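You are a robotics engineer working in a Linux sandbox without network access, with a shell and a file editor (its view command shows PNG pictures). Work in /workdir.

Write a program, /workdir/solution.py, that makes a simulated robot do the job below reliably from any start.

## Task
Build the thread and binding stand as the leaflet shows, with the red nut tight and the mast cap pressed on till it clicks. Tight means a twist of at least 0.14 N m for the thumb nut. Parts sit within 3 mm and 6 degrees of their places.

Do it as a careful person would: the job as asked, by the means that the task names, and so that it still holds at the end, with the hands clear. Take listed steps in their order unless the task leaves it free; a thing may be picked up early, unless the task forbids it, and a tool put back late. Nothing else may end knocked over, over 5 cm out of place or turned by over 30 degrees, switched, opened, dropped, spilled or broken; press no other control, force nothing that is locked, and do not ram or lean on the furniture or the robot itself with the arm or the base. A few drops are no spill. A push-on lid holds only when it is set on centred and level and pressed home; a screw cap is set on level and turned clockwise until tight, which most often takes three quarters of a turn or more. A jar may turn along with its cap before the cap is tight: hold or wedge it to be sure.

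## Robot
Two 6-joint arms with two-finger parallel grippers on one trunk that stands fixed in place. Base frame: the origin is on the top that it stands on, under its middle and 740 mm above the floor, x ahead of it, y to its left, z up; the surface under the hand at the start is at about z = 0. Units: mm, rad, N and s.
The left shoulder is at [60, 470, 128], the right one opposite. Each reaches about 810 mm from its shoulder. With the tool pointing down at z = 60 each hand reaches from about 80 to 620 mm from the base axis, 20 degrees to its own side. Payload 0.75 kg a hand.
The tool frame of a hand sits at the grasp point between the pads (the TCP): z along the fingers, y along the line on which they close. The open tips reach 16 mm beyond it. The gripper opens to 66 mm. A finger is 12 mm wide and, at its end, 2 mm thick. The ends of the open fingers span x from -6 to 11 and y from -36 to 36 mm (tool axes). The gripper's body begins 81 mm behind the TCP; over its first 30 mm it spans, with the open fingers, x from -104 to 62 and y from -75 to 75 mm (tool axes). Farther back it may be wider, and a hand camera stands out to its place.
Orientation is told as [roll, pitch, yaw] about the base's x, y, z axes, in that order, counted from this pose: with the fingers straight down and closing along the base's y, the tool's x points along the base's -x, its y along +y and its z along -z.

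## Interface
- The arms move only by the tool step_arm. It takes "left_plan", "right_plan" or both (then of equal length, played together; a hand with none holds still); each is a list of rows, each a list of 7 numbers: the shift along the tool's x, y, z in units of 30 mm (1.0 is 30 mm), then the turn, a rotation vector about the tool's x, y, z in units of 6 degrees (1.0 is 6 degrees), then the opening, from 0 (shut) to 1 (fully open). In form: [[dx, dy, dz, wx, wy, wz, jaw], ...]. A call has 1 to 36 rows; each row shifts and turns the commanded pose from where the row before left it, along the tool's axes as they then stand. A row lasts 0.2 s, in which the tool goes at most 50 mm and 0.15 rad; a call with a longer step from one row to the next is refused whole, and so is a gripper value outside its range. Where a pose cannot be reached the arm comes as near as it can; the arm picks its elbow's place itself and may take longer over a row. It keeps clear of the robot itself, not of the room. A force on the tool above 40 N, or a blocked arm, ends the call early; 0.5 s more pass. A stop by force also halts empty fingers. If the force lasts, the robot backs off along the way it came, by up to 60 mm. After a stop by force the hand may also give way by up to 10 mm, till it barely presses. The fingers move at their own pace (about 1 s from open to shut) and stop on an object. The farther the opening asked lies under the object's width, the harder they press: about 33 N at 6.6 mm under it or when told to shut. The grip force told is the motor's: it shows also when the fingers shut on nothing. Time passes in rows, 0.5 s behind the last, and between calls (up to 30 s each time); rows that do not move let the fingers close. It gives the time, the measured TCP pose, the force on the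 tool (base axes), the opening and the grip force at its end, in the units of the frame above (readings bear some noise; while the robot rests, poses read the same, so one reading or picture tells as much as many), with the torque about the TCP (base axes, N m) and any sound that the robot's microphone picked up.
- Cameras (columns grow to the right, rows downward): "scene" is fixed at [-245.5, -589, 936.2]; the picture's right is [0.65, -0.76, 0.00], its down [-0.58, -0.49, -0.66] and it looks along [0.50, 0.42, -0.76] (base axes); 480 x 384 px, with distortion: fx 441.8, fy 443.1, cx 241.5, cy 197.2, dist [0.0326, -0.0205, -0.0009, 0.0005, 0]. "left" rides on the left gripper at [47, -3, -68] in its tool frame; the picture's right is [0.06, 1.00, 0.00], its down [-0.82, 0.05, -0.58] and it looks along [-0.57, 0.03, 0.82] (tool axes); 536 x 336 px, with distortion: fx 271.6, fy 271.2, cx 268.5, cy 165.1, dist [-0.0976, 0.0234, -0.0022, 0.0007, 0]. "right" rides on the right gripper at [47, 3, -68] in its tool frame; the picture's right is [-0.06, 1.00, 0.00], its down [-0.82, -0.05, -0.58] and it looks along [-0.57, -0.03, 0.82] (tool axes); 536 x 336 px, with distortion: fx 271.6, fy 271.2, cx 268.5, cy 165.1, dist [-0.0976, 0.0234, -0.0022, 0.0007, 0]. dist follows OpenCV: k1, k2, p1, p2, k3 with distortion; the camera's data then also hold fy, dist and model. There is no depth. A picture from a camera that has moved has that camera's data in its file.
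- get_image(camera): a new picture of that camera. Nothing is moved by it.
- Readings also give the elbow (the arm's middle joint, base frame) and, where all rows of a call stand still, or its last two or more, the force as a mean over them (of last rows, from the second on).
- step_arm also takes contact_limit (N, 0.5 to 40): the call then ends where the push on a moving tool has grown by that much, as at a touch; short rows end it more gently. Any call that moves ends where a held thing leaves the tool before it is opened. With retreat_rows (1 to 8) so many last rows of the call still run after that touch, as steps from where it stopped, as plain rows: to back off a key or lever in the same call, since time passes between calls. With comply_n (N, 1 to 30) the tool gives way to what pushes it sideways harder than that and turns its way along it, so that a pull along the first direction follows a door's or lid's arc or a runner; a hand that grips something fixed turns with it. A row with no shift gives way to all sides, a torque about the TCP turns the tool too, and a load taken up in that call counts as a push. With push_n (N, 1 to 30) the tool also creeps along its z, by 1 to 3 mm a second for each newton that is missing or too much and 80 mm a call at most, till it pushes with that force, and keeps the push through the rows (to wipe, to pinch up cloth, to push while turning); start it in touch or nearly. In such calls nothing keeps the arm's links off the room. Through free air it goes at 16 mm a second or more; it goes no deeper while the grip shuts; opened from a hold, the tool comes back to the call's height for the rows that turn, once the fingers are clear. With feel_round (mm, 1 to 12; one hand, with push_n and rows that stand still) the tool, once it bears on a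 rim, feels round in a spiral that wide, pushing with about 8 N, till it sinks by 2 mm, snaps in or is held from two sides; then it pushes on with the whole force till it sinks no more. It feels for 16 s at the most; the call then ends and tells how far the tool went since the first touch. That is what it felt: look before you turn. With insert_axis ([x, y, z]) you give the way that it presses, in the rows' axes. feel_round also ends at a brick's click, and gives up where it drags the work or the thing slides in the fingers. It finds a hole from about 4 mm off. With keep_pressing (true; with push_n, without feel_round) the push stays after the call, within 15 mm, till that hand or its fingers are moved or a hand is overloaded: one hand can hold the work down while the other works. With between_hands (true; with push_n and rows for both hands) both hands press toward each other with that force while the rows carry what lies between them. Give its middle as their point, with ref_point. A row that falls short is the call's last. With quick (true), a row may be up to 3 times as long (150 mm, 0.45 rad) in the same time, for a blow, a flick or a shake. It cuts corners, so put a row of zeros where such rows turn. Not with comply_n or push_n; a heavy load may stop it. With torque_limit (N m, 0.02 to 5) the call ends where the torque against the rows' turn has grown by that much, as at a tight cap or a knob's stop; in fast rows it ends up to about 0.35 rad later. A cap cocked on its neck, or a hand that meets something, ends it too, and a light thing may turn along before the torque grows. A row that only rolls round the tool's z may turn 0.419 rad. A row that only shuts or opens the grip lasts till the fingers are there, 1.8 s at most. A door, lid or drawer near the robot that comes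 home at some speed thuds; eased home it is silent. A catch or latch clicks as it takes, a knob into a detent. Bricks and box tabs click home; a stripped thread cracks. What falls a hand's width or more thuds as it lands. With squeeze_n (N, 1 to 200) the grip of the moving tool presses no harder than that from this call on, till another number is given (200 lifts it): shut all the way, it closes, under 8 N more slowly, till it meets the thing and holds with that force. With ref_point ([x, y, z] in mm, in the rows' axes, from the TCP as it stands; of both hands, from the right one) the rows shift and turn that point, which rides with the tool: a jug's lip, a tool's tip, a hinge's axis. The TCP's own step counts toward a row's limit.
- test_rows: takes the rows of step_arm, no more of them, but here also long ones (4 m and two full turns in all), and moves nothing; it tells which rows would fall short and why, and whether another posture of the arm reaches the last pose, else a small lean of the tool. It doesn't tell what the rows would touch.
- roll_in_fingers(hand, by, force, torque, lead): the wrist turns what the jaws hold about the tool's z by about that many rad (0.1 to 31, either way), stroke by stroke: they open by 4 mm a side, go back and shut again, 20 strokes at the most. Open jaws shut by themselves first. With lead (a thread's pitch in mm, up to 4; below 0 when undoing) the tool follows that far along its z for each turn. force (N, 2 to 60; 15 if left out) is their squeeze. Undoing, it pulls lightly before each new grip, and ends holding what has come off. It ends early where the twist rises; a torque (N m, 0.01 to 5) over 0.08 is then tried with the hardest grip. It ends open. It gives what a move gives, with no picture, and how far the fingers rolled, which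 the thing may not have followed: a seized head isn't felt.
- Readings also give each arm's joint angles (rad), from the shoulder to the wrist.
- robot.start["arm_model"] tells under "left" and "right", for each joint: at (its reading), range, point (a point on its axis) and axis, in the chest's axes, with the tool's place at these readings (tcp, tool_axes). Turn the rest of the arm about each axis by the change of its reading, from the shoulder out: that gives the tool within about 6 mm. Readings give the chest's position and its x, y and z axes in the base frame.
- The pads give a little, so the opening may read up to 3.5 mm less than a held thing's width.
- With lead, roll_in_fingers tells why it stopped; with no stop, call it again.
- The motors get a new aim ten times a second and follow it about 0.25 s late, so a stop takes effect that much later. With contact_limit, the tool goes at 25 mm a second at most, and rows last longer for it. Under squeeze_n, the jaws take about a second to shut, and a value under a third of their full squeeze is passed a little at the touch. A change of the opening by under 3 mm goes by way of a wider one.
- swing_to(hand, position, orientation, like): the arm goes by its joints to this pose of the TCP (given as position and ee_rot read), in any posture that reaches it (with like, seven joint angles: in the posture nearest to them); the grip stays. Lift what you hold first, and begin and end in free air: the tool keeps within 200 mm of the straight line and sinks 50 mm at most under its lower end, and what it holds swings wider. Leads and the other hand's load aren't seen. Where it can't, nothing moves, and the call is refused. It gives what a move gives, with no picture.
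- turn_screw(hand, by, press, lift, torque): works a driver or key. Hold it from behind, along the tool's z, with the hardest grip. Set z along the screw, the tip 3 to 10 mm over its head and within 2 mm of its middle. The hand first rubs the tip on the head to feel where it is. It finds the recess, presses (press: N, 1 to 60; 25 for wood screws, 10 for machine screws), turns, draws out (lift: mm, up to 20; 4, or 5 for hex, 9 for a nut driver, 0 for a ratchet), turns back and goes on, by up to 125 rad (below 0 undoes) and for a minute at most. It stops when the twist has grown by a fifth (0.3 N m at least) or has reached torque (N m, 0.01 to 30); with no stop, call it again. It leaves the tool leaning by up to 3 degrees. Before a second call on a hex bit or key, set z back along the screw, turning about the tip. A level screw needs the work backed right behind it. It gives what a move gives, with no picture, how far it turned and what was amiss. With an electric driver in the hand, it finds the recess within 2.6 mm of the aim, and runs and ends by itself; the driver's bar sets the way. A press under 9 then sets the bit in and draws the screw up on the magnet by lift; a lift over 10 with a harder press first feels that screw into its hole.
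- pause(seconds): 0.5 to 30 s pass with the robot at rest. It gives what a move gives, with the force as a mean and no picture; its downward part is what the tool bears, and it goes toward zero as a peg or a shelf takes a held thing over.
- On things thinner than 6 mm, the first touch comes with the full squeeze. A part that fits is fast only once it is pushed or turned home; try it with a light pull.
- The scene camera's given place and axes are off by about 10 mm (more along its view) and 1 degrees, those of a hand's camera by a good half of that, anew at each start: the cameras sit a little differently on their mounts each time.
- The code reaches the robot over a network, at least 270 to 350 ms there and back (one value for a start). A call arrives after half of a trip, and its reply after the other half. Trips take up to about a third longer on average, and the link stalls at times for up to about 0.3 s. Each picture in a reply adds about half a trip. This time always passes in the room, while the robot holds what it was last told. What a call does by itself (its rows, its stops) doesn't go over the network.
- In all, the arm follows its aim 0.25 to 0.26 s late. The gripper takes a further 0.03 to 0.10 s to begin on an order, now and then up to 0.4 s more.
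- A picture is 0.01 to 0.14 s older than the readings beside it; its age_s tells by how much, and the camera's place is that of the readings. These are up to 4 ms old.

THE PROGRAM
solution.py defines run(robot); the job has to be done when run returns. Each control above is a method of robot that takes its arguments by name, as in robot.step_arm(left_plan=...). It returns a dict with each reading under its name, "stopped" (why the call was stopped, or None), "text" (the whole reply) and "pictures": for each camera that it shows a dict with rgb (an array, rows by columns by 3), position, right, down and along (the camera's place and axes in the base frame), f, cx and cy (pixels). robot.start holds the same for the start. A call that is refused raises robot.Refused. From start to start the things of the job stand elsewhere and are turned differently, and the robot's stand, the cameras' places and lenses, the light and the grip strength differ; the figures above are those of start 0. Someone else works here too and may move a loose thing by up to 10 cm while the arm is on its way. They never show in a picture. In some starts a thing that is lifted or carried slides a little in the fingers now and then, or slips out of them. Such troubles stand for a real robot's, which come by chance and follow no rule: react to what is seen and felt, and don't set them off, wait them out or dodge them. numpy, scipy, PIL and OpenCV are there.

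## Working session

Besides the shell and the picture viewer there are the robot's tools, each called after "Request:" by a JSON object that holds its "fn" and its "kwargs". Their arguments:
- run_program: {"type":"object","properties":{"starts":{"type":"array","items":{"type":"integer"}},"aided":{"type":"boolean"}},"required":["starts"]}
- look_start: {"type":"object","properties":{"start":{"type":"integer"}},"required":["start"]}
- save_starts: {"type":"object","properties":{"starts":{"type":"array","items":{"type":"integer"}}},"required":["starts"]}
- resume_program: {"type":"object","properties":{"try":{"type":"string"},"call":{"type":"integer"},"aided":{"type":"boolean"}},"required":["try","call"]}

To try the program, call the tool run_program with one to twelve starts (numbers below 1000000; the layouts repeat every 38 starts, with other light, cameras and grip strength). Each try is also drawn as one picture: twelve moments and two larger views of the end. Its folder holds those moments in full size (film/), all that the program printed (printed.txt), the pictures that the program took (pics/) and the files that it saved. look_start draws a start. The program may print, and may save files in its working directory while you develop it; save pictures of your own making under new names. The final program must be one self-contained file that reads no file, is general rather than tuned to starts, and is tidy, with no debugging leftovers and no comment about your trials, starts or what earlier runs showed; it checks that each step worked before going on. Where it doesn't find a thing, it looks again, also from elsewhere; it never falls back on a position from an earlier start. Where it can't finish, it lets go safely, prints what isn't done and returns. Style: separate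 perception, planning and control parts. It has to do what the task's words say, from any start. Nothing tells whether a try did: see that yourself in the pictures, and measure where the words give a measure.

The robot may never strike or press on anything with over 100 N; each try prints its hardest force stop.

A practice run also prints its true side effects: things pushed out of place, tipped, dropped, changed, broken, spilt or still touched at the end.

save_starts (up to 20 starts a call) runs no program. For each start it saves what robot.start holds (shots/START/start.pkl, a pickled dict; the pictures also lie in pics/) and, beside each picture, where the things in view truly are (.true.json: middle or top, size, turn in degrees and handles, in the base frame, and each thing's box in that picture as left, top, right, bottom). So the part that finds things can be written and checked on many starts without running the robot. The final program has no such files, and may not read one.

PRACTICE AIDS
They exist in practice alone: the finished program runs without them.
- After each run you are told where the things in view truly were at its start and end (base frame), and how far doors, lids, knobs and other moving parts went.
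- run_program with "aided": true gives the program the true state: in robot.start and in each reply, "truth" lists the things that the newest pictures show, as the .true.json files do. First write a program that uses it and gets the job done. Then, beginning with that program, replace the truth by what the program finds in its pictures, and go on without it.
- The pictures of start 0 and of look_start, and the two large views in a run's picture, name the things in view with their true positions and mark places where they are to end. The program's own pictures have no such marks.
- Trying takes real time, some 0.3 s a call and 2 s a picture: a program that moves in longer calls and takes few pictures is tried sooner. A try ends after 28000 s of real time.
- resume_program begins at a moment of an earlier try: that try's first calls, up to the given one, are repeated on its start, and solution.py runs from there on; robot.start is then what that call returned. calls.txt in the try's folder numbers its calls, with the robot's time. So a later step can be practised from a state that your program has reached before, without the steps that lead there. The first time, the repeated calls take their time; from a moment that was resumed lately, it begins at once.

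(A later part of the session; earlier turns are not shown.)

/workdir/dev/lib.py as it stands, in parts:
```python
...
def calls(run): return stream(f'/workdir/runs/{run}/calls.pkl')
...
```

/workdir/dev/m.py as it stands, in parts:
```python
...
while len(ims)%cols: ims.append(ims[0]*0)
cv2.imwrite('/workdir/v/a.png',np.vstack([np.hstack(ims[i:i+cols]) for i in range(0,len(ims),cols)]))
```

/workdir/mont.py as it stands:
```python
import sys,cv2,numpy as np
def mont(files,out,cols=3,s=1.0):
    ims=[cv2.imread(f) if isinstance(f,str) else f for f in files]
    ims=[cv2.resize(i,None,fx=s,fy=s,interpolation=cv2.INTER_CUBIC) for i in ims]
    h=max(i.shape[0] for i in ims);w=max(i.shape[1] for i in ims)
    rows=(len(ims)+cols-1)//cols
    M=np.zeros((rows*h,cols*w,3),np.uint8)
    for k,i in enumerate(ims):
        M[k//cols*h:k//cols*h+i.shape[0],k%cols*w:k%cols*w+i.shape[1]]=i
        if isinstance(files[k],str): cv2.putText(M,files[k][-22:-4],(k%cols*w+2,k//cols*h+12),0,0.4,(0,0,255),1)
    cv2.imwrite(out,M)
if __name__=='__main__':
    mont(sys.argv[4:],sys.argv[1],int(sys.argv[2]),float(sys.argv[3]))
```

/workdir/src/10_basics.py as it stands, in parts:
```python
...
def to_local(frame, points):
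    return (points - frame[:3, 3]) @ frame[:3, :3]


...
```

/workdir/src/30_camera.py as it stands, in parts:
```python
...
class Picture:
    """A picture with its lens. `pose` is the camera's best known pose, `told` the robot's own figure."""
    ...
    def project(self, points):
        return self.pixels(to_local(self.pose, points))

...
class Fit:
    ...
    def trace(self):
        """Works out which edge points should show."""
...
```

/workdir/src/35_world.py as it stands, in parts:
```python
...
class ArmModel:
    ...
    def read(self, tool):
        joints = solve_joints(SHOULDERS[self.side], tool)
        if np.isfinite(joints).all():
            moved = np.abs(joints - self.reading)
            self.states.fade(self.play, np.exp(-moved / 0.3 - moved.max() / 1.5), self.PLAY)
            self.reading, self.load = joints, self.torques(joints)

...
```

Request:
{"fn": "run_program", "kwargs": {"starts": [0,1,2,3]}}

```text
start 0: the program crashed; ended at 379 s after 180 calls; force stops 0; side effects: none; picture: runs/018_start0/film.png
truly, at the start (base frame, mm): spool pin middle [405.0, 90.0, 56.0], turned -90.0 degrees; cone plate middle [97.0, 271.0, 8.0], turned -28.0 degrees; foam ring middle [257.0, 233.0, 5.0], turned 45.0 degrees; cone holder middle [455.0, -18.0, 21.0], turned -1.0 degrees; blue thread cone middle [193.0, 402.0, 60.0], turned -123.0 degrees; spool pin middle [405.0, 42.0, 56.0], turned -90.0 degrees; cone plate middle [384.0, 232.0, 8.0], turned -84.0 degrees; foam ring middle [142.0, -346.0, 5.0], turned -144.0 degrees; cone holder middle [180.0, -156.0, 21.0], turned 46.0 degrees; yellow thread cone middle [412.0, 426.0, 60.0], turned 166.0 degrees; felt brake ring middle [396.0, -587.0, 4.0], turned -97.0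 degrees; reel disc middle [290.0, -339.0, 8.0], turned -173.0 degrees; reel disc middle [447.0, -414.0, 8.0], turned 89.0 degrees; small binding roll middle [283.0, -488.0, 11.0], turned -80.0 degrees; brass collar middle [399.0, -286.0, 6.0], turned 160.0 degrees; square mast middle [405.0, 138.0, 129.0], turned -90.0 degrees
truly, at the end (base frame, mm): spool pin middle [291.0, -28.0, 65.0], turned -31.0 degrees; cone plate middle [290.0, -28.0, 41.0], turned -14.0 degrees; foam ring middle [257.0, 233.0, 5.0], turned 45.0 degrees; cone holder middle [455.0, -18.0, 21.0], turned -1.0 degrees; blue thread cone middle [193.0, 402.0, 60.0], turned -123.0 degrees; spool pin middle [290.0, 98.0, 65.0], turned -90.0 degrees; cone plate middle [290.0, 98.0, 41.0], turned -109.0 degrees; foam ring middle [142.0, -346.0, 5.0], turned -144.0 degrees; cone holder middle [180.0, -156.0, 21.0], turned 46.0 degrees; yellow thread cone middle [412.0, 426.0, 60.0], turned 166.0 degrees; felt brake ring middle [396.0, -587.0, 4.0], turned -97.0 degrees; reel disc middle [290.0, -339.0, 8.0], turned -173.0 degrees; reel disc middle [447.0, -414.0, 8.0], turned 89.0 degrees; small binding roll middle [283.0, -488.0, 11.0], turned -80.0 degrees; brass collar middle [399.0, -286.0, 6.0], turned 160.0 degrees; square mast middle [405.0, 138.0, 129.0], turned -90.0 degrees
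Traceback (most recent call last):
  File "solution.py", line 2101, in run
    note('=====',job.done,STEPS[job.done].kind); job.carry_out(STEPS[job.done]); job.done+=1; checkpoint(job,str(job.done))
                                                 ~~~~~~~~~~~~~^^^^^^^^^^^^^^^^^
  File "solution.py", line 2028, in carry_out
    raise trouble
  File "solution.py", line 2020, in carry_out
    return self.mount(step)
           ~~~~~~~~~~^^^^^^
  File "solution.py", line 1993, in mount
    hand = next((hand for hand in self.hands.values() if hand.held), None) or self.fetch(seat)
                                                                              ~~~~~~~~~~^^^^^^
  File "solution.py", line 1980, in fetch
    raise Setback(f"the {kind} is out of reach")
sol.Setback: the foam is out of reach

start 1: the program crashed; ended at 355 s after 165 calls; force stops 0; side effects: none; picture: runs/018_start1/film.png
truly, at the start (base frame, mm): spool pin middle [475.0, 157.0, 56.0], turned -90.0 degrees; cone plate middle [199.0, 207.0, 8.0], turned -62.0 degrees; foam ring middle [167.0, -69.0, 5.0], turned 126.0 degrees; cone holder middle [100.0, -251.0, 21.0], turned -26.0 degrees; blue thread cone middle [363.0, 306.0, 60.0], turned -101.0 degrees; spool pin middle [475.0, 109.0, 56.0], turned -90.0 degrees; cone plate middle [358.0, 431.0, 8.0], turned 152.0 degrees; foam ring middle [169.0, 97.0, 5.0], turned 176.0 degrees; cone holder middle [173.0, -223.0, 21.0], turned -172.0 degrees; yellow thread cone middle [533.0, 294.0, 60.0], turned -173.0 degrees; felt brake ring middle [137.0, -362.0, 4.0], turned -28.0 degrees; reel disc middle [328.0, -285.0, 8.0], turned -90.0 degrees; reel disc middle [494.0, -284.0, 8.0], turned -89.0 degrees; small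 binding roll middle [368.0, -579.0, 11.0], turned 175.0 degrees; brass collar middle [398.0, -435.0, 6.0], turned -168.0 degrees; square mast middle [475.0, 205.0, 129.0], turned -90.0 degrees
truly, at the end (base frame, mm): spool pin middle [340.0, 22.0, 65.0], turned -164.0 degrees; cone plate middle [340.0, 148.0, 41.0], turned -49.0 degrees; foam ring middle [167.0, -69.0, 5.0], turned 126.0 degrees; cone holder middle [100.0, -251.0, 21.0], turned -26.0 degrees; blue thread cone middle [363.0, 306.0, 60.0], turned -101.0 degrees; spool pin middle [340.0, 147.0, 65.0], turned -76.0 degrees; cone plate middle [340.0, 22.0, 41.0], turned 92.0 degrees; foam ring middle [169.0, 97.0, 5.0], turned 176.0 degrees; cone holder middle [173.0, -223.0, 21.0], turned -172.0 degrees; yellow thread cone middle [533.0, 294.0, 60.0], turned -173.0 degrees; felt brake ring middle [137.0, -362.0, 4.0], turned -28.0 degrees; reel disc middle [328.0, -285.0, 8.0], turned -90.0 degrees; reel disc middle [494.0, -284.0, 8.0], turned -89.0 degrees; small binding roll middle [368.0, -579.0, 11.0], turned 175.0 degrees; square mast middle [475.0, 205.0, 129.0], turned -90.0 degrees; guide arm middle [485.0, -78.0, 6.0], turned -101.0 degrees
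Traceback (most recent call last):
  File "solution.py", line 2101, in run
    note('=====',job.done,STEPS[job.done].kind); job.carry_out(STEPS[job.done]); job.done+=1; checkpoint(job,str(job.done))
                                                 ~~~~~~~~~~~~~^^^^^^^^^^^^^^^^^
  File "solution.py", line 2028, in carry_out
    raise trouble
  File "solution.py", line 2020, in carry_out
    return self.mount(step)
           ~~~~~~~~~~^^^^^^
  File "solution.py", line 1993, in mount
    hand = next((hand for hand in self.hands.values() if hand.held), None) or self.fetch(seat)
                                                                              ~~~~~~~~~~^^^^^^
  File "solution.py", line 1980, in fetch
    raise Setback(f"the {kind} is out of reach")
sol.Setback: the foam is out of reach

start 2: the program crashed; ended at 680 s after 332 calls; force stops 0; side effects: none; picture: runs/018_start2/film.png
truly, at the start (base frame, mm): spool pin middle [416.0, 168.0, 56.0], turned -81.0 degrees; cone plate middle [252.0, 376.0, 8.0], turned 148.0 degrees; foam ring middle [149.0, 168.0, 5.0], turned 73.0 degrees; cone holder middle [152.0, -1.0, 21.0], turned -169.0 degrees; blue thread cone middle [76.0, 325.0, 60.0], turned 92.0 degrees; spool pin middle [423.0, 120.0, 56.0], turned -81.0 degrees; cone plate middle [415.0, 346.0, 8.0], turned -6.0 degrees; foam ring middle [91.0, 75.0, 5.0], turned -90.0 degrees; cone holder middle [141.0, -138.0, 21.0], turned 27.0 degrees; yellow thread cone middle [507.0, 526.0, 60.0], turned -157.0 degrees; felt brake ring middle [407.0, -450.0, 4.0], turned 35.0 degrees; reel disc middle [281.0, -239.0, 8.0], turned -91.0 degrees; reel disc middle [438.0, -217.0, 8.0], turned -2.0 degrees; small binding roll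 middle [226.0, -461.0, 11.0], turned -132.0 degrees; brass collar middle [340.0, -404.0, 6.0], turned -13.0 degrees; square mast middle [409.0, 215.0, 129.0], turned -81.0 degrees
truly, at the end (base frame, mm): spool pin middle [290.0, 73.0, 65.0], turned -107.0 degrees; cone plate middle [290.0, 73.0, 41.0], turned 116.0 degrees; foam ring middle [289.0, 197.0, 41.0], turned -3.0 degrees; cone holder middle [290.0, 196.0, 69.0], turned -138.0 degrees; blue thread cone middle [76.0, 325.0, 60.0], turned 92.0 degrees; spool pin middle [290.0, 196.0, 65.0], turned -77.0 degrees; cone plate middle [290.0, 196.0, 41.0], turned -35.0 degrees; foam ring middle [290.0, 72.0, 41.0], turned -44.0 degrees; cone holder middle [158.0, -231.0, 21.0], turned 30.0 degrees; yellow thread cone middle [507.0, 526.0, 60.0], turned -157.0 degrees; felt brake ring middle [407.0, -450.0, 4.0], turned 35.0 degrees; reel disc middle [281.0, -239.0, 8.0], turned -91.0 degrees; reel disc middle [438.0, -217.0, 8.0], turned -2.0 degrees; small binding roll middle [226.0, -461.0, 11.0], turned -132.0 degrees; brass collar middle [340.0, -404.0, 6.0], turned -13.0 degrees; square mast middle [409.0, 215.0, 129.0], turned -82.0 degrees
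Traceback (most recent call last):
  File "solution.py", line 2101, in run
    note('=====',job.done,STEPS[job.done].kind); job.carry_out(STEPS[job.done]); job.done+=1; checkpoint(job,str(job.done))
                                                 ~~~~~~~~~~~~~^^^^^^^^^^^^^^^^^
  File "solution.py", line 2028, in carry_out
    raise trouble
  File "solution.py", line 2020, in carry_out
    return self.mount(step)
           ~~~~~~~~~~^^^^^^
  File "solution.py", line 1993, in mount
    hand = next((hand for hand in self.hands.values() if hand.held), None) or self.fetch(seat)
                                                                              ~~~~~~~~~~^^^^^^
  File "solution.py", line 1973, in fetch
    self.search(kind)
    ~~~~~~~~~~~^^^^^^
  File "solution.py", line 1964, in search
    self.look_at(thing.position, sights)
    ~~~~~~~~~~~~^^^^^^^^^^^^^^^^^^^^^^^^
  File "solution.py", line 1948, in look_at
    if hand.go_to_one_of(vantages(self.world, side, points, (), avoid=avoid, **TOP_VIEW)):
       ~~~~~~~~~~~~~~~~~^^^^^^^^^^^^^^^^^^^^^^^^^^^^^^^^^^^^^^^^^^^^^^^^^^^^^^^^^^^^^^^^^
  File "solution.py", line 1623, in go_to_one_of
    self.travel(tool)
    ~~~~~~~~~~~^^^^^^
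  File "solution.py", line 1596, in travel
    self.follow(self.between(waypoints))
    ~~~~~~~~~~~^^^^^^^^^^^^^^^^^^^^^^^^^
  File "solution.py", line 2069, in follow
    q0=self.model.joints; b=self.bias.copy(); _follow(self,postures,free,onward); e=self.model.joints-postures[-1]
                                              ~~~~~~~^^^^^^^^^^^^^^^^^^^^^^^^^^^
  File "solution.py", line 1580, in follow
    raise Setback(f"the {self.side} hand was stopped: {self.reply['stopped']}")
sol.Setback: the right hand was stopped: None

start 3: the program crashed; ended at 558 s after 301 calls; force stops 0; side effects: none; picture: runs/018_start3/film.png
truly, at the start (base frame, mm): spool pin middle [450.0, -39.0, 56.0], turned -87.0 degrees; cone plate middle [323.0, 114.0, 8.0], turned -87.0 degrees; foam ring middle [220.0, 273.0, 5.0], turned 176.0 degrees; cone holder middle [190.0, -460.0, 21.0], turned -42.0 degrees; blue thread cone middle [344.0, 299.0, 60.0], turned -100.0 degrees; spool pin middle [452.0, -87.0, 56.0], turned -87.0 degrees; cone plate middle [451.0, 160.0, 8.0], turned -104.0 degrees; foam ring middle [203.0, -49.0, 5.0], turned 122.0 degrees; cone holder middle [523.0, -240.0, 21.0], turned -92.0 degrees; yellow thread cone middle [566.0, 78.0, 60.0], turned 160.0 degrees; felt brake ring middle [456.0, -705.0, 4.0], turned 139.0 degrees; reel disc middle [303.0, -440.0, 8.0], turned -88.0 degrees; reel disc middle [485.0, -465.0, 8.0], turned -88.0 degrees; small binding roll middle [329.0, -660.0, 11.0], turned 46.0 degrees; brass collar middle [491.0, -574.0, 6.0], turned -129.0 degrees; square mast middle [447.0, 9.0, 129.0], turned -87.0 degrees
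truly, at the end (base frame, mm): spool pin middle [339.0, -128.0, 65.0], turned -119.0 degrees; cone plate middle [339.0, -128.0, 41.0], turned -100.0 degrees; foam ring middle [220.0, 273.0, 5.0], turned 176.0 degrees; cone holder middle [190.0, -460.0, 21.0], turned -42.0 degrees; blue thread cone middle [344.0, 299.0, 60.0], turned -100.0 degrees; spool pin middle [341.0, -4.0, 65.0], turned -70.0 degrees; cone plate middle [341.0, -4.0, 41.0], turned -119.0 degrees; foam ring middle [203.0, -49.0, 5.0], turned 122.0 degrees; cone holder middle [523.0, -240.0, 21.0], turned -92.0 degrees; yellow thread cone middle [566.0, 78.0, 60.0], turned 160.0 degrees; felt brake ring middle [456.0, -705.0, 4.0], turned 139.0 degrees; reel disc middle [303.0, -440.0, 8.0], turned -88.0 degrees; reel disc middle [485.0, -465.0, 8.0], turned -88.0 degrees; small binding roll middle [329.0, -660.0, 11.0], turned 46.0 degrees; brass collar middle [491.0, -574.0, 6.0], turned -129.0 degrees; square mast middle [447.0, 10.0, 129.0], turned -87.0 degrees
Traceback (most recent call last):
  File "solution.py", line 2101, in run
    note('=====',job.done,STEPS[job.done].kind); job.carry_out(STEPS[job.done]); job.done+=1; checkpoint(job,str(job.done))
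                                                 ~~~~~~~~~~~~~^^^^^^^^^^^^^^^^^
  File "solution.py", line 2028, in carry_out
    raise trouble
  File "solution.py", line 2020, in carry_out
    return self.mount(step)
           ~~~~~~~~~~^^^^^^
  File "solution.py", line 1993, in mount
    hand = next((hand for hand in self.hands.values() if hand.held), None) or self.fetch(seat)
                                                                              ~~~~~~~~~~^^^^^^
  File "solution.py", line 1980, in fetch
    raise Setback(f"the {kind} is out of reach")
sol.Setback: the foam is out of reach
```

```bash
cd /workdir; cat > tr.sh <<'E'
#!/bin/bash
# tr.sh run : short trace
grep -v '   move\|   look\|^[0-9]* lined\|CHECKP' /workdir/runs/$1/trace.txt | cut -c1-${2:-230} | awk '{k=$0; sub(/^[0-9]+ /,"",k); if(k!=p) print; p=k}'
E
chmod +x tr.sh; ./tr.sh 018_start2; for s in 0 1 3; do echo S$s; ./tr.sh 018_start$s | grep -v 'TEXT None left joints\|placed'; done
```

```text
39 ===== 0 pin
39 carry left -1.351 [422.63 117.96   6.  ] 55.5 0.0 False
60 down pin [-0.45 -0.54 31.95] [-0.16  0.27] 9.2
70 down pin [-0.13  0.68 14.22] [ 0.21 -0.1 ] 9.5
73 placed pin True [  0.08 144.76  14.97] [0.09 0.14]
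73 ===== 1 pin
73 carry left -3.286 [414.71 165.26   6.  ] 57.923 29.845 False
100 down pin [ 0.93 -0.02 14.96] [-0.45  0.07] 10.0
103 placed pin True [ 0.08 20.64 15.01] [0.05 0.11]
103 ===== 2 plate
103 carry left -1.653 [412.85 344.32  -0.  ] 21.0 0.0 False
125 down plate [ -0.37  -0.54 115.05] [0.43 0.34] 9.2
129 down plate [  0.99  -0.39 115.12] [-0.12  0.43] 9.1
134 down plate [  1.18   0.22 115.2 ] [-0.34  0.06] 8.9
138 down plate [ -0.23  -0.16 115.21] [-0.04 -0.06] 6.8
144 down plate [ -0.24   0.15 115.08] [-0.23  0.29] 6.4
150 down plate [  0.29   0.57 115.18] [-0.37  0.82] 7.9
164 down plate [ 0.36  1.28 33.07] [0.12 0.38] 11.2
167 placed plate True [  0.19 144.91  32.72] [0.02 0.05]
167 ===== 3 plate
167 carry left -1.787 [249.12 373.53   0.01] 21.0 0.0 False
199 down plate [ 0.65 -0.4  32.93] [0.12 0.15] 11.8
202 placed plate True [ 0.07 20.62 32.86] [-0.   -0.33]
202 ===== 4 foam
202 carry left -4.388 [146.88 164.52   0.01] 18.827 9.948 False
232 down foam [-3.21 -0.57 47.67] [-0.12  0.64] 10.0
241 down foam [-0.61  0.39 35.93] [0.14 0.24] 11.1
244 placed foam True [ -0.06 145.01  35.83] [0.12 0.31]
244 ===== 5 foam
244 carry left -4.446 [89.69 71.04 -0.  ] 18.827 9.948 False
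278 down foam [ 1.38 -2.29 36.53] [-0.92  0.59] 7.6
281 placed foam True [-0.18 20.33 35.74] [-0.31 -0.03]
281 ===== 6 holder
281 carry left -1.234 [150.79  -5.35   0.  ] 31.5 0.0 False
311 down holder [-0.39  0.02 48.25] [0.35 0.16] 10.9
314 placed holder True [ -0.08 144.58  48.09] [-0.21 -0.21]
314 ===== 7 holder
314 carry left -2.079 [ 140.84 -142.96   -0.  ] 33.643 19.897 False
317 SETBACK the holder is not where it was
319   TEXT stopped in row 12 (right hand): the arm was blocked (upper arm on something outside); the commanded pose is now the measured one 
320 SETBACK the right hand was stopped: None
321   TEXT stopped in row 3 (right hand): the arm was blocked (upper arm on something outside); the commanded pose is now the measured one 
322 SETBACK the right hand was stopped: None
323   TEXT stopped in row 3 (right hand): the arm was blocked (upper arm on something outside); the commanded pose is now the measured one 
324 SETBACK the right hand was stopped: None
325   TEXT stopped in row 3 (right hand): the arm was blocked (upper arm on something outside); the commanded pose is now the measured one 
326 SETBACK the right hand was stopped: None
327   TEXT stopped in row 3 (right hand): the arm was blocked (upper arm on something outside); the commanded pose is now the measured one 
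328 SETBACK the right hand was stopped: None
329   TEXT stopped in row 3 (right hand): the arm was blocked (upper arm on something outside); the commanded pose is now the measured one 
330 SETBACK the right hand was stopped: None
331   TEXT stopped in row 3 (right hand): the arm was blocked (upper arm on something outside); the commanded pose is now the measured one 
332 SETBACK the right hand was stopped: None
S0
39 ===== 0 pin
39 carry left -1.527 [407.01  38.64   6.  ] 55.5 0.0 False
63 down pin [-0.65 -1.23 33.21] [-0.06  0.28] 9.3
76 down pin [ 0.21  0.37 15.24] [ 0.07 -0.08] 9.7
79 ===== 1 pin
79 carry right -3.06 [407.76  86.74   6.01] 67.659 39.794 False
107 down pin [-0.4   0.73 15.23] [ 0.29 -0.27] 7.9
110 ===== 2 plate
110 carry left -1.684 [387.44 229.92  -0.  ] 21.0 0.0 False
141 down plate [-0.19  1.12 33.09] [0.04 1.01] 9.7
144 ===== 3 plate
144 carry left -2.234 [100.11 270.68   0.  ] 22.327 9.948 False
177 down plate [ 0.59 -0.6  33.17] [-0.3  0.6] 8.9
180 ===== 4 foam
180 SETBACK the foam is out of reach
S1
39 ===== 0 pin
39 carry left -1.556 [467.69 106.51   6.  ] 55.5 0.0 False
64 down pin [ 0.99 -1.72 15.73] [ 0.25 -0.13] 12.7
67 ===== 1 pin
67 carry left -3.106 [467.74 154.47   5.99] 57.923 29.845 False
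97 down pin [ 0.05 -0.68 15.32] [-0.06 -0.25] 9.2
100 ===== 2 plate
100 carry left -1.693 [191.05 205.39   0.  ] 21.0 0.0 False
129 down plate [ 0.09  0.3  33.21] [0.19 0.13] 10.2
132 ===== 3 plate
132 carry left -1.85 [349.98 430.31  -0.  ] 21.0 0.0 False
162 down plate [ 0.42 -0.44 33.22] [-0.06 -0.07] 14.7
165 ===== 4 foam
165 SETBACK the foam is out of reach
S3
39 ===== 0 pin
39 carry right -1.764 [449.28 -87.55   6.01] 57.301 14.923 False
59 down pin [-0.15  0.42 32.94] [-0.19 -0.03] 6.9
64 down pin [ 0.74 -0.34 32.66] [-0.19 -0.15] 6.0
74 down pin [-1.2  -0.84 32.79] [0.17 0.02] 6.9
78 down pin [ 0.09  0.46 32.77] [-0.01  0.14] 6.1
86 down pin [-0.55 -0.46 32.57] [0.12 0.12] 6.4
95 down pin [ 5.35  6.85 33.4 ] [-2.39 -3.97] 6.3
100 down pin [ 0.8  -0.54 33.08] [0.06 0.08] 6.4
105 down pin [ 0.01  2.15 32.76] [-0.42 -0.42] 6.9
114 down pin [-1.05  2.22 32.3 ] [-0.07 -0.15] 7.1
118 down pin [-0.82  1.81 32.22] [-0.07 -0.06] 8.7
124 down pin [ 0.38  0.57 32.94] [ 0.21 -0.1 ] 5.9
129 down pin [ 1.16 -1.55 33.06] [-0.28 -0.1 ] 7.5
135 down pin [ 0.17 -0.01 32.75] [-0.16  0.3 ] 6.0
139 down pin [-1.    0.45 32.62] [0.07 0.08] 6.9
144 down pin [ 0.11 -0.57 32.63] [-0.17 -0.08] 6.0
150 down pin [ 1.87  1.59 33.33] [-0.04 -0.09] 5.7
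154 down pin [-0.99 -0.89 33.41] [-0.17  0.01] 5.7
159 down pin [ 2.76  1.26 33.53] [-0.07 -0.08] 8.7
164 down pin [ 2.55  1.34 33.53] [-0.28 -0.25] 8.1
168 down pin [-0.08 -0.32 33.27] [-0.01 -0.4 ] 8.8
174 down pin [ 1.96  1.31 32.66] [-0.02  0.74] 8.8
178 down pin [-0.44 -1.46 33.05] [0.27 0.2 ] 6.2
182 down pin [-2.49  1.35 32.65] [-0.1  -0.05] 6.7
196 down pin [ 1.39 -0.2  14.42] [0.76 1.19] 11.9
199 ===== 1 pin
199 carry right -3.192 [447.49 -39.31   6.02] 57.923 29.845 False
223 down pin [ 0.94 -0.35 15.59] [-0.34 -0.09] 8.4
226 ===== 2 plate
226 carry left -1.959 [447.9  160.16   0.  ] 22.327 9.948 False
259 down plate [ 0.46 -1.07 33.62] [ 0.94 -0.58] 7.6
262 ===== 3 plate
262 carry right -2.837 [319.34 113.53  -0.02] 23.143 19.897 False
283 down plate [ -0.71   0.31 115.48] [-0.42 -0.49] 6.5
298 down plate [ 1.22 -1.45 33.23] [ 1.02 -0.53] 8.1
301 ===== 4 foam
301 SETBACK the foam is out of reach
```

```bash
cd /workdir && for s in 0 1 2 3; do ls -l --time-style=full-iso runs/018_start$s/ck_*.pkl runs/018_start$s/film.png runs/018_start$s/solution.py| awk '{printf "%s ", substr($7,1,8)}'; echo; grep CHECKP runs/018_start$s/trace.txt | awk '{printf "%s:%d ",$1,$5}'; echo; done; sed -n '/^39 carry/,/^105 /p' runs/018_start3/trace.txt | cut -c1-170; head -5 runs/018_start3/calls.txt
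```

```text
18:56:11 18:58:55 19:00:46 19:03:18 19:05:53 00:00:00 18:53:27 
39:40 79:56 110:66 144:76 180:90 
18:56:04 18:58:05 18:59:55 19:02:07 19:04:27 00:00:00 18:53:28 
39:35 67:48 100:58 132:66 165:81 
18:56:13 18:58:27 19:00:16 19:04:27 19:06:51 19:09:21 19:11:49 19:14:33 00:00:00 18:53:28 
39:36 73:48 103:57 167:73 202:83 244:93 281:103 314:112 
18:56:07 19:04:34 19:06:09 19:08:14 19:10:54 00:00:00 18:53:28 
39:36 199:76 226:85 262:98 301:113 
39 carry right -1.764 [449.28 -87.55   6.01] 57.301 14.923 False
40    move left 9 err [ 1.64 -0.48 -1.38] F [7.8, -1.5, 3.7] 65.6
41    move right 11 err [-0.08 -2.55 -3.86] F [-5.0, -5.6, 0.4] 24.5
42    look right 5 failed [] []
43    move right 4 err [-0.36 -0.31 -3.56] F [0.9, 1.1, 2.6] 24.5
44    look right 3 failed [] []
45    move right 5 err [-0.65  0.27 -2.73] F [-1.5, 0.0, 2.0] 24.5
47    move right 8 err [ 1.03 -0.36  0.98] F [1.8, 0.5, -5.6] 6.2
48    look right 7 failed [] [] pin [14.62 -0.26 52.2 ] [-14.66   0.23]
49    move right 16 err [0.94 1.04 1.29] F [0.3, 0.8, 3.1] 6.2
50    look right 7 failed [] [] pin [14.52 -0.19 52.46] [-14.52   0.15]
51    move right 3 err [-0.48  0.4   1.16] F [1.4, 2.4, 2.6] 6.2
52    move left 28 err [ 0.18  3.37 -1.26] F [-1.8, 7.9, 2.6] 65.6
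53    look left 10 failed [] [] pin [14.37 -0.19 52.59] [-14.5    0.14]
53 lined [-0.55  0.76 12.93] [ 0.13 -0.27]
54    move left 34 err [-1.54  0.76 -2.36] F [-5.5, 3.7, 2.3] 65.6
55    look left 8 failed [] [] pin [17.81 -0.18 51.48] [-15.45   0.23]
55 lined [-2.67 -2.73 11.71] [0.52 0.79]
56    move right 4 err [-0.68  0.22 -1.71] F [0.1, 1.9, 3.4] 6.2
57    move right 2 err [-0.67  0.12 -0.79] F [1.2, 0.7, 1.8] 6.2
58    move right 2 err [-0.33  0.68  0.68] F [1.5, 3.0, 6.9] 6.2
59    look left 8 failed [] [] pin [18.02 -0.21 51.52] [-15.41   0.24]
59 down pin [-0.15  0.42 32.94] [-0.19 -0.03] 6.9
60    move right 4 err [-0.52 -0.64  1.39] F [0.9, 3.0, -5.7] 6.2
61    move right 5 err [ 0.02 -0.28 -0.44] F [0.9, 1.8, 3.2] 6.2
62    move right 2 err [ 0.15 -0.59  0.11] F [0.7, 1.1, 3.5] 6.2
63    move right 2 err [ 0.48 -0.21  1.41] F [0.2, 0.5, 6.0] 6.2
64    look left 8 failed [] [] pin [18.24 -0.22 51.43] [-15.57   0.26]
64 down pin [ 0.74 -0.34 32.66] [-0.19 -0.15] 6.0
65    move right 4 err [ 0.4  -0.99  1.6 ] F [0.7, 1.6, -5.8] 6.2
66    move right 5 err [ 1.04  0.3  -0.01] F [0.6, 1.0, 3.2] 6.2
67    move right 3 err [-0.18 -0.45  1.53] F [0.8, 1.1, -5.7] 6.2
68    move right 5 err [ 0.1  -1.25  0.6 ] F [1.0, 0.4, 2.9] 6.2
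69    move right 3 err [0.65 0.13 1.65] F [0.9, 0.7, -5.6] 6.2
70    move right 5 err [ 0.22 -0.16 -0.24] F [0.7, 0.9, 2.7] 6.2
71    move right 2 err [-0.17 -0.34  0.46] F [-2.5, -6.4, 2.4] 6.2
72    move right 2 err [-0.16 -0.34  2.06] F [-3.9, -8.6, 4.0] 6.2
73    move right 2 err [-0.16 -0.24  3.66] F [-3.8, -5.3, 6.9] 6.2
74    look left 9 failed [] [] pin [18.46 -0.22 51.38] [-15.61   0.26]
74 down pin [-1.2  -0.84 32.79] [0.17 0.02] 6.9
75    move right 4 err [-0.43  0.54  0.79] F [1.1, 2.3, -5.2] 6.2
76    move right 5 err [-0.13  0.37 -0.82] F [-1.1, 0.0, 3.3] 6.2
77    move right 2 err [ 0.16  0.65 -0.31] F [0.5, 2.3, 6.1] 6.2
78    look left 9 failed [] [] pin [18.59 -0.26 51.37] [-15.7    0.31]
78 down pin [ 0.09  0.46 32.77] [-0.01  0.14] 6.1
79    move right 4 err [-1.04  0.24  1.42] F [0.7, 2.2, -4.8] 6.2
80    move right 5 err [-0.57  1.06  0.32] F [1.0, 0.9, 2.8] 6.2
81    move right 3 err [-0.35 -0.75  1.99] F [1.7, 1.4, -5.1] 6.2
82    move right 5 err [ 0.91 -1.43 -0.13] F [1.1, 0.4, 3.3] 6.2
83    move right 3 err [-0.11 -0.47  2.19] F [0.4, 2.1, -5.6] 6.2
84    move right 5 err [0.09 0.46 0.4 ] F [0.2, 0.4, 3.9] 6.2
85    move right 2 err [-0.26 -0.06  0.89] F [0.5, 1.5, 6.4] 6.2
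86    look left 9 failed [] [] pin [18.62 -0.29 51.46] [-16.01   0.38]
86 down pin [-0.55 -0.46 32.57] [0.12 0.12] 6.4
87    move right 4 err [-0.65 -0.    1.07] F [0.9, 1.8, -4.8] 6.2
88    move left 35 err [2.74 0.74 1.76] F [-1.3, 7.6, 2.1] 65.6
89    look left 10 failed [] [] pin [21.71 -0.87 50.89] [-18.95   1.1 ]
90    move right 6 err [-0.9   0.13  2.17] F [6.4, 11.3, -2.1] 6.2
91    move right 3 err [ 0.24  0.03 -0.76] F [1.3, 2.2, -5.3] 6.2
92    move right 4 err [ 0.17 -0.42 -1.05] F [0.2, 2.0, 3.4] 6.2
93    move right 2 err [ 0.61  0.06 -1.11] F [-0.7, 0.3, 5.3] 6.2
94    move right 2 err [0.61 0.06 0.49] F [0.1, 0.3, 6.3] 6.2
95    look left 10 failed [] [] pin [13.6  -1.02 52.83] [-14.56   1.32]
95 down pin [ 5.35  6.85 33.4 ] [-2.39 -3.97] 6.3
96    move right 4 err [-0.44 -0.77 -0.55] F [-5.6, -9.7, -1.8] 6.2
97    move right 4 err [-0.15 -0.52 -0.45] F [0.0, 1.9, 3.8] 6.2
98    move right 2 err [0.08 0.07 0.28] F [1.0, 1.0, 3.3] 6.2
99    move right 2 err [0.3  0.27 1.78] F [-2.2, -2.6, 6.4] 6.2
100    look left 9 failed [] [] pin [13.55 -1.05 52.71] [-14.57   1.36]
100 down pin [ 0.8  -0.54 33.08] [0.06 0.08] 6.4
101    move right 4 err [-0.17  0.03  0.64] F [0.7, 1.7, -5.5] 6.2
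102    move right 5 err [-0.36 -0.53  0.83] F [0.4, 0.6, 3.0] 6.2
103    move right 2 err [0.11 0.36 1.55] F [-1.0, -3.1, 5.5] 6.2
104    move right 2 err [0.54 0.94 3.33] F [-0.2, -0.2, 6.9] 6.2
105    look left 10 failed [] [] pin [13.63 -1.07 53.01] [-14.44   1.39]
1 1.7 s step_arm
2 3.9 s step_arm
3 4.9 s swing_to
4 6.3 s step_arm
5 8.1 s step_arm
```

```bash
cd /workdir && cat > dev/c.py <<'E'
# c.py run half n1 n2 ... : crops (raw | overlay) round a pixel of the overlay pictures; centre from 'n:x:y' or the default
import sys,glob,cv2,numpy as np
run=sys.argv[1]; h=int(sys.argv[2]); ims=[]
for a in sys.argv[3:]:
    v=[int(x) for x in a.split(':')]; n=v[0]; x,y=v[1:] if len(v)>1 else (536,250)
    im=cv2.imread(f'/workdir/runs/{run}/o_{n:03d}.jpg'); im=cv2.copyMakeBorder(im,h,h,h,h,0)[y:y+2*h,x:x+2*h]
    im=cv2.resize(im,(500,500),interpolation=cv2.INTER_CUBIC); cv2.putText(im,str(n),(3,16),0,.6,(0,255,255),2); ims.append(im)
c=min(3,len(ims)) if len(ims)!=4 else 2
while len(ims)%c: ims.append(ims[0]*0)
cv2.imwrite('/workdir/v/a.png',np.vstack([np.hstack(ims[i:i+c]) for i in range(0,len(ims),c)]))
E
python dev/c.py 018_start3 130 53 55 59 89 95 100
```

```text
(no output)
```

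View /workdir/v/a.png

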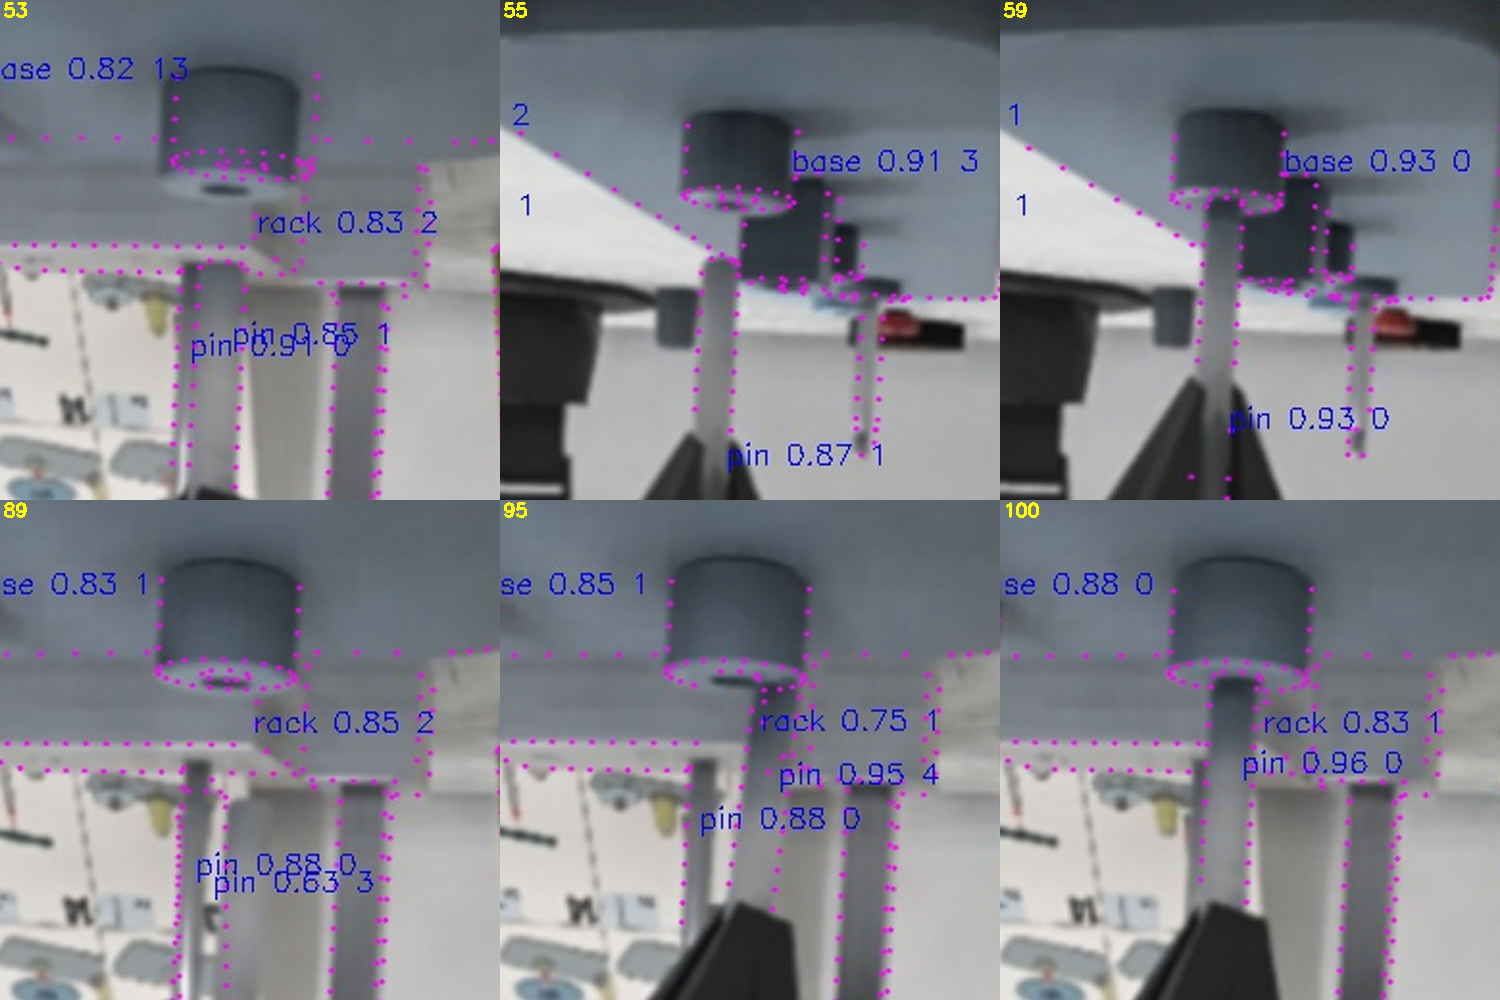

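```bash
cd /workdir && sed -n '/^103 carry/,/^125 down/p' runs/018_start2/trace.txt | grep -v '   move' | cut -c1-170;  sed -n '/^314 carry/,/^323 /p' runs/018_start2/trace.txt | cut -c1-170; python - <<'E'
exec(open('/workdir/dev/lib.py').read())
for n,nm,k,r in calls('018_start2'):
    if n in (318,319,321): print(n,r['text'][:900] if n==319 else r['right_joint angles'])
E
python dev/c.py 018_start2 200 $(sed -n '/^103 carry/,/^129 down/p' runs/018_start2/trace.txt | grep 'look right' | cut -d' ' -f1)
```

```text
103 carry left -1.653 [412.85 344.32  -0.  ] 21.0 0.0 False
106    look left 2 failed [] []
108    look left 1 failed [] []
112    look left 2 failed [] [] plate [ 2.7   0.   19.72] [ 0.45 -0.03]
114    look left 4 failed [] [] plate [ 2.7  -0.   19.67] [ 0.5  -0.01]
117    look right 8 failed [] [] plate [ 2.69 -0.   19.81] [0.19 0.07]
117 lined [ 0.04 -0.48 13.25] [ 0.16 -0.16]
119    look right 10 failed [] [] plate [ 5.11  0.03 19.68] [0.06 0.71]
119 lined [-1.75  2.33 12.5 ] [0.85 0.14]
125    look right 10 failed [] [] plate [ 5.55  0.04 19.71] [0.06 0.74]
125 down plate [ -0.37  -0.54 115.05] [0.43 0.34] 9.2
314 carry left -2.079 [ 140.84 -142.96   -0.  ] 33.643 19.897 False
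315    move right 24 err [ 1.22 -0.91  0.95] F [6.8, 1.7, 2.8] 65.4
316    move left 19 err [-2.23 -0.77  0.96] F [-0.9, 8.9, 1.0] 44.3
317    look left 6 failed ['holder', 'holder'] ['new holder']
317 SETBACK the holder is not where it was
318    move left 30 err [ 1.48 -4.38 -1.32] F [5.3, -1.7, 3.1] 44.3
319   TEXT stopped in row 12 (right hand): the arm was blocked (upper arm on something outside); the commanded pose is now the measured one 
320 SETBACK the right hand was stopped: None
321   TEXT stopped in row 3 (right hand): the arm was blocked (upper arm on something outside); the commanded pose is now the measured one 
322 SETBACK the right hand was stopped: None
323   TEXT stopped in row 3 (right hand): the arm was blocked (upper arm on something outside); the commanded pose is now the measured one 
318 [0.194, -0.293, 0.0, 1.651, -0.007, 1.963, 0.047]
319 time_s: 659.6
left_position: [289.5, 427.5, 297.2]
left_ee_rot: [0.017, 0.19, -0.139]
left_ft_force: [0.1, -0.1, 0.0]
left_ft_torque: [-0.05, 0.06, 0.01]
left_opening: 44.3
left_gripper_force: 0.0
left_joint angles: [0.19, -0.269, 0.0, 1.639, -0.009, 1.965, 0.045]
left_elbow: [37.4, 476.4, 434.5]
right_position: [169.2, -286.0, 158.2]
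right_ee_rot: [0.01, -0.221, 1.094]
right_ft_force: [-2.0, -2.3, -4.9]
right_ft_torque: [0.19, -0.21, 0.05]
right_opening: 65.4
right_gripper_force: 0.1
right_joint angles: [1.007, -0.614, 0.0, 2.368, 0.033, 1.171, -0.099]
right_elbow: [-6.0, -576.8, 407.8]
right joints allow a turn about the tool's z of: [3.142, -2.967]
the right upper arm leant on something, up to 38 N
chest position: [-0.0, -0.1, 127.9]
chest axes: [[1.0, 0.0, 0.0], [0.0, 1.0, 0.0], [0.0, 0.0, 1.0]]
hardest press of base, trunk or arm so far: 37 N
stops so far: 1
stopped in row 12 (right
321 [1.016, -0.613, 0.0, 2.419, 0.038, 1.114, -0.12]
```

View /workdir/v/a.png

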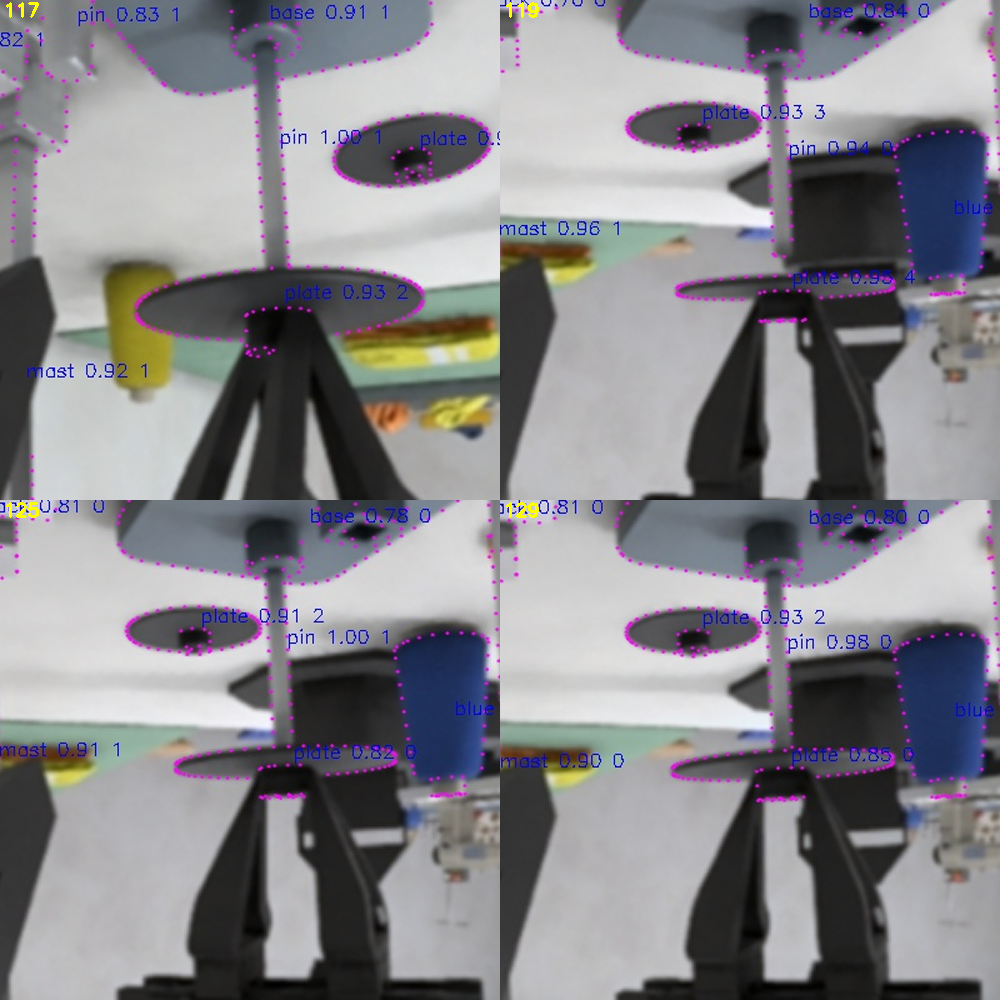

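View /workdir/runs/018_start2/film.png

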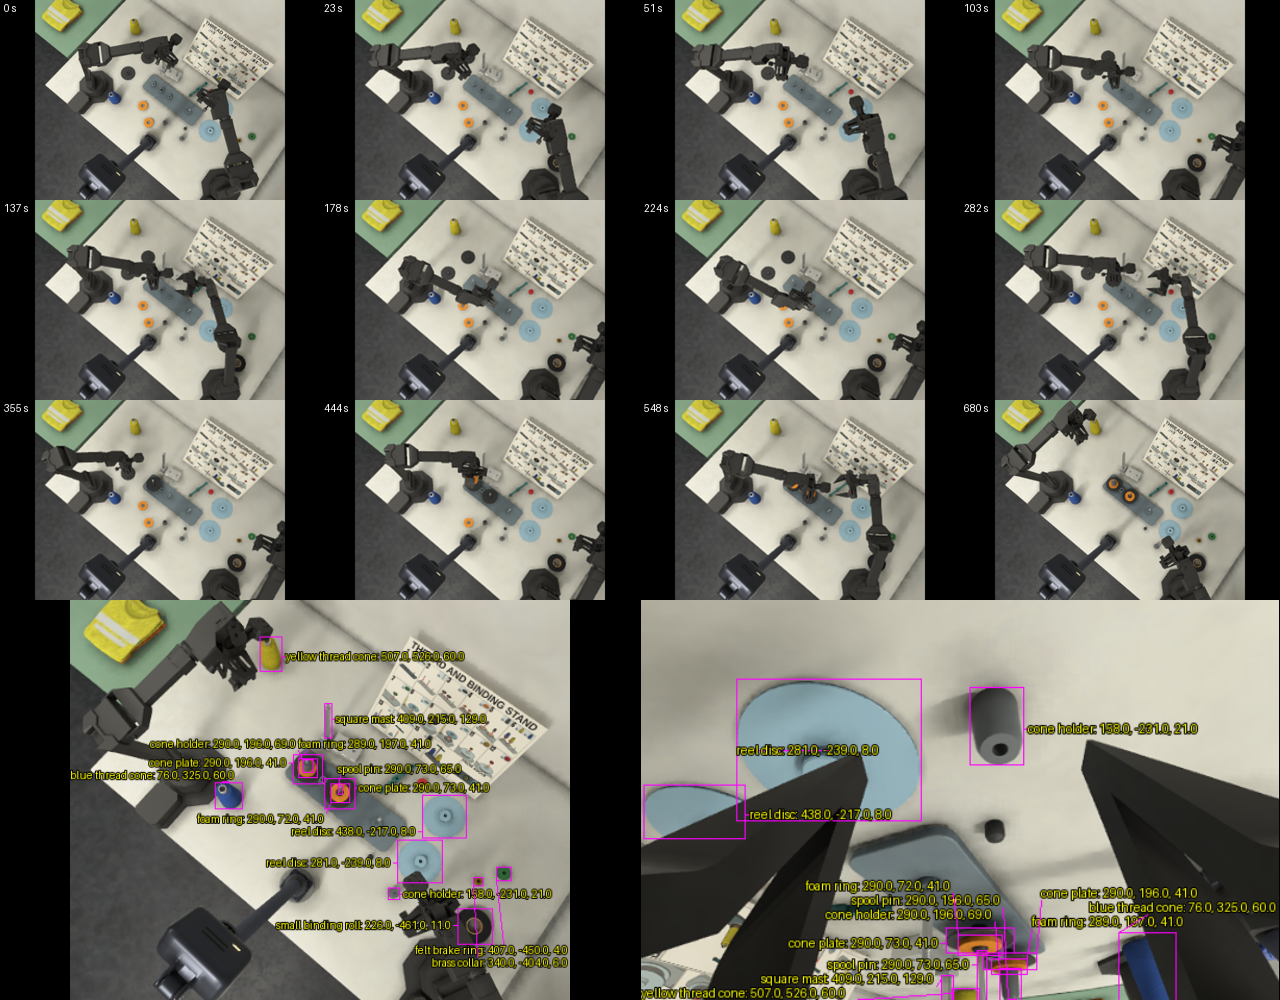

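```bash
cd /workdir && cat > t.py <<'E'
exec(open('/workdir/dev/lib.py').read())
tgt=np.array([-30,-620,400.]); out=[]
for run in ('018_start2','018_start0','018_start1','018_start3'):
  best=[]
  for n,nm,k,r in calls(run):
    for c,d in r.get('pictures',{}).items():
        if c=='scene': continue
        p=Picture(c,d); l=to_local(p.pose,tgt)
        if l[2]>0:
            u=p.project(tgt[None])[0]; best.append((np.hypot((u[0]-268)/268,(u[1]-150)/168),n,u,d['rgb']))
  best.sort(key=lambda b:b[0])
  for b in best[:3 if run[-1]=='2' else 1]:
    im=np.array(b[3])[...,::-1].copy(); cv2.circle(im,tuple(b[2].astype(int)),8,(0,0,255),2); im=im[::-1,::-1].copy(); cv2.putText(im,run[-1]+' %d'%b[1],(5,20),0,.6,(0,255,255),2); out.append(im); print(run,b[:3])
cv2.imwrite('v/a.png',np.vstack([np.hstack(out[:3]),np.hstack(out[3:6])]))
E
python t.py
```

```text
018_start2 (np.float64(1.8334636986281783), 249, array([270.56, 458.02]))
018_start2 (np.float64(1.8335879949335314), 247, array([273.99, 458.02]))
018_start2 (np.float64(1.8336487865406441), 253, array([275.22, 458.02]))
018_start0 (np.float64(1.847653575935259), 20, array([337.  , 457.38]))
018_start1 (np.float64(1.8477971855011681), 20, array([337.35, 457.37]))
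018_start3 (np.float64(0.6988217877116654), 168, array([191.77, 257.24]))
```

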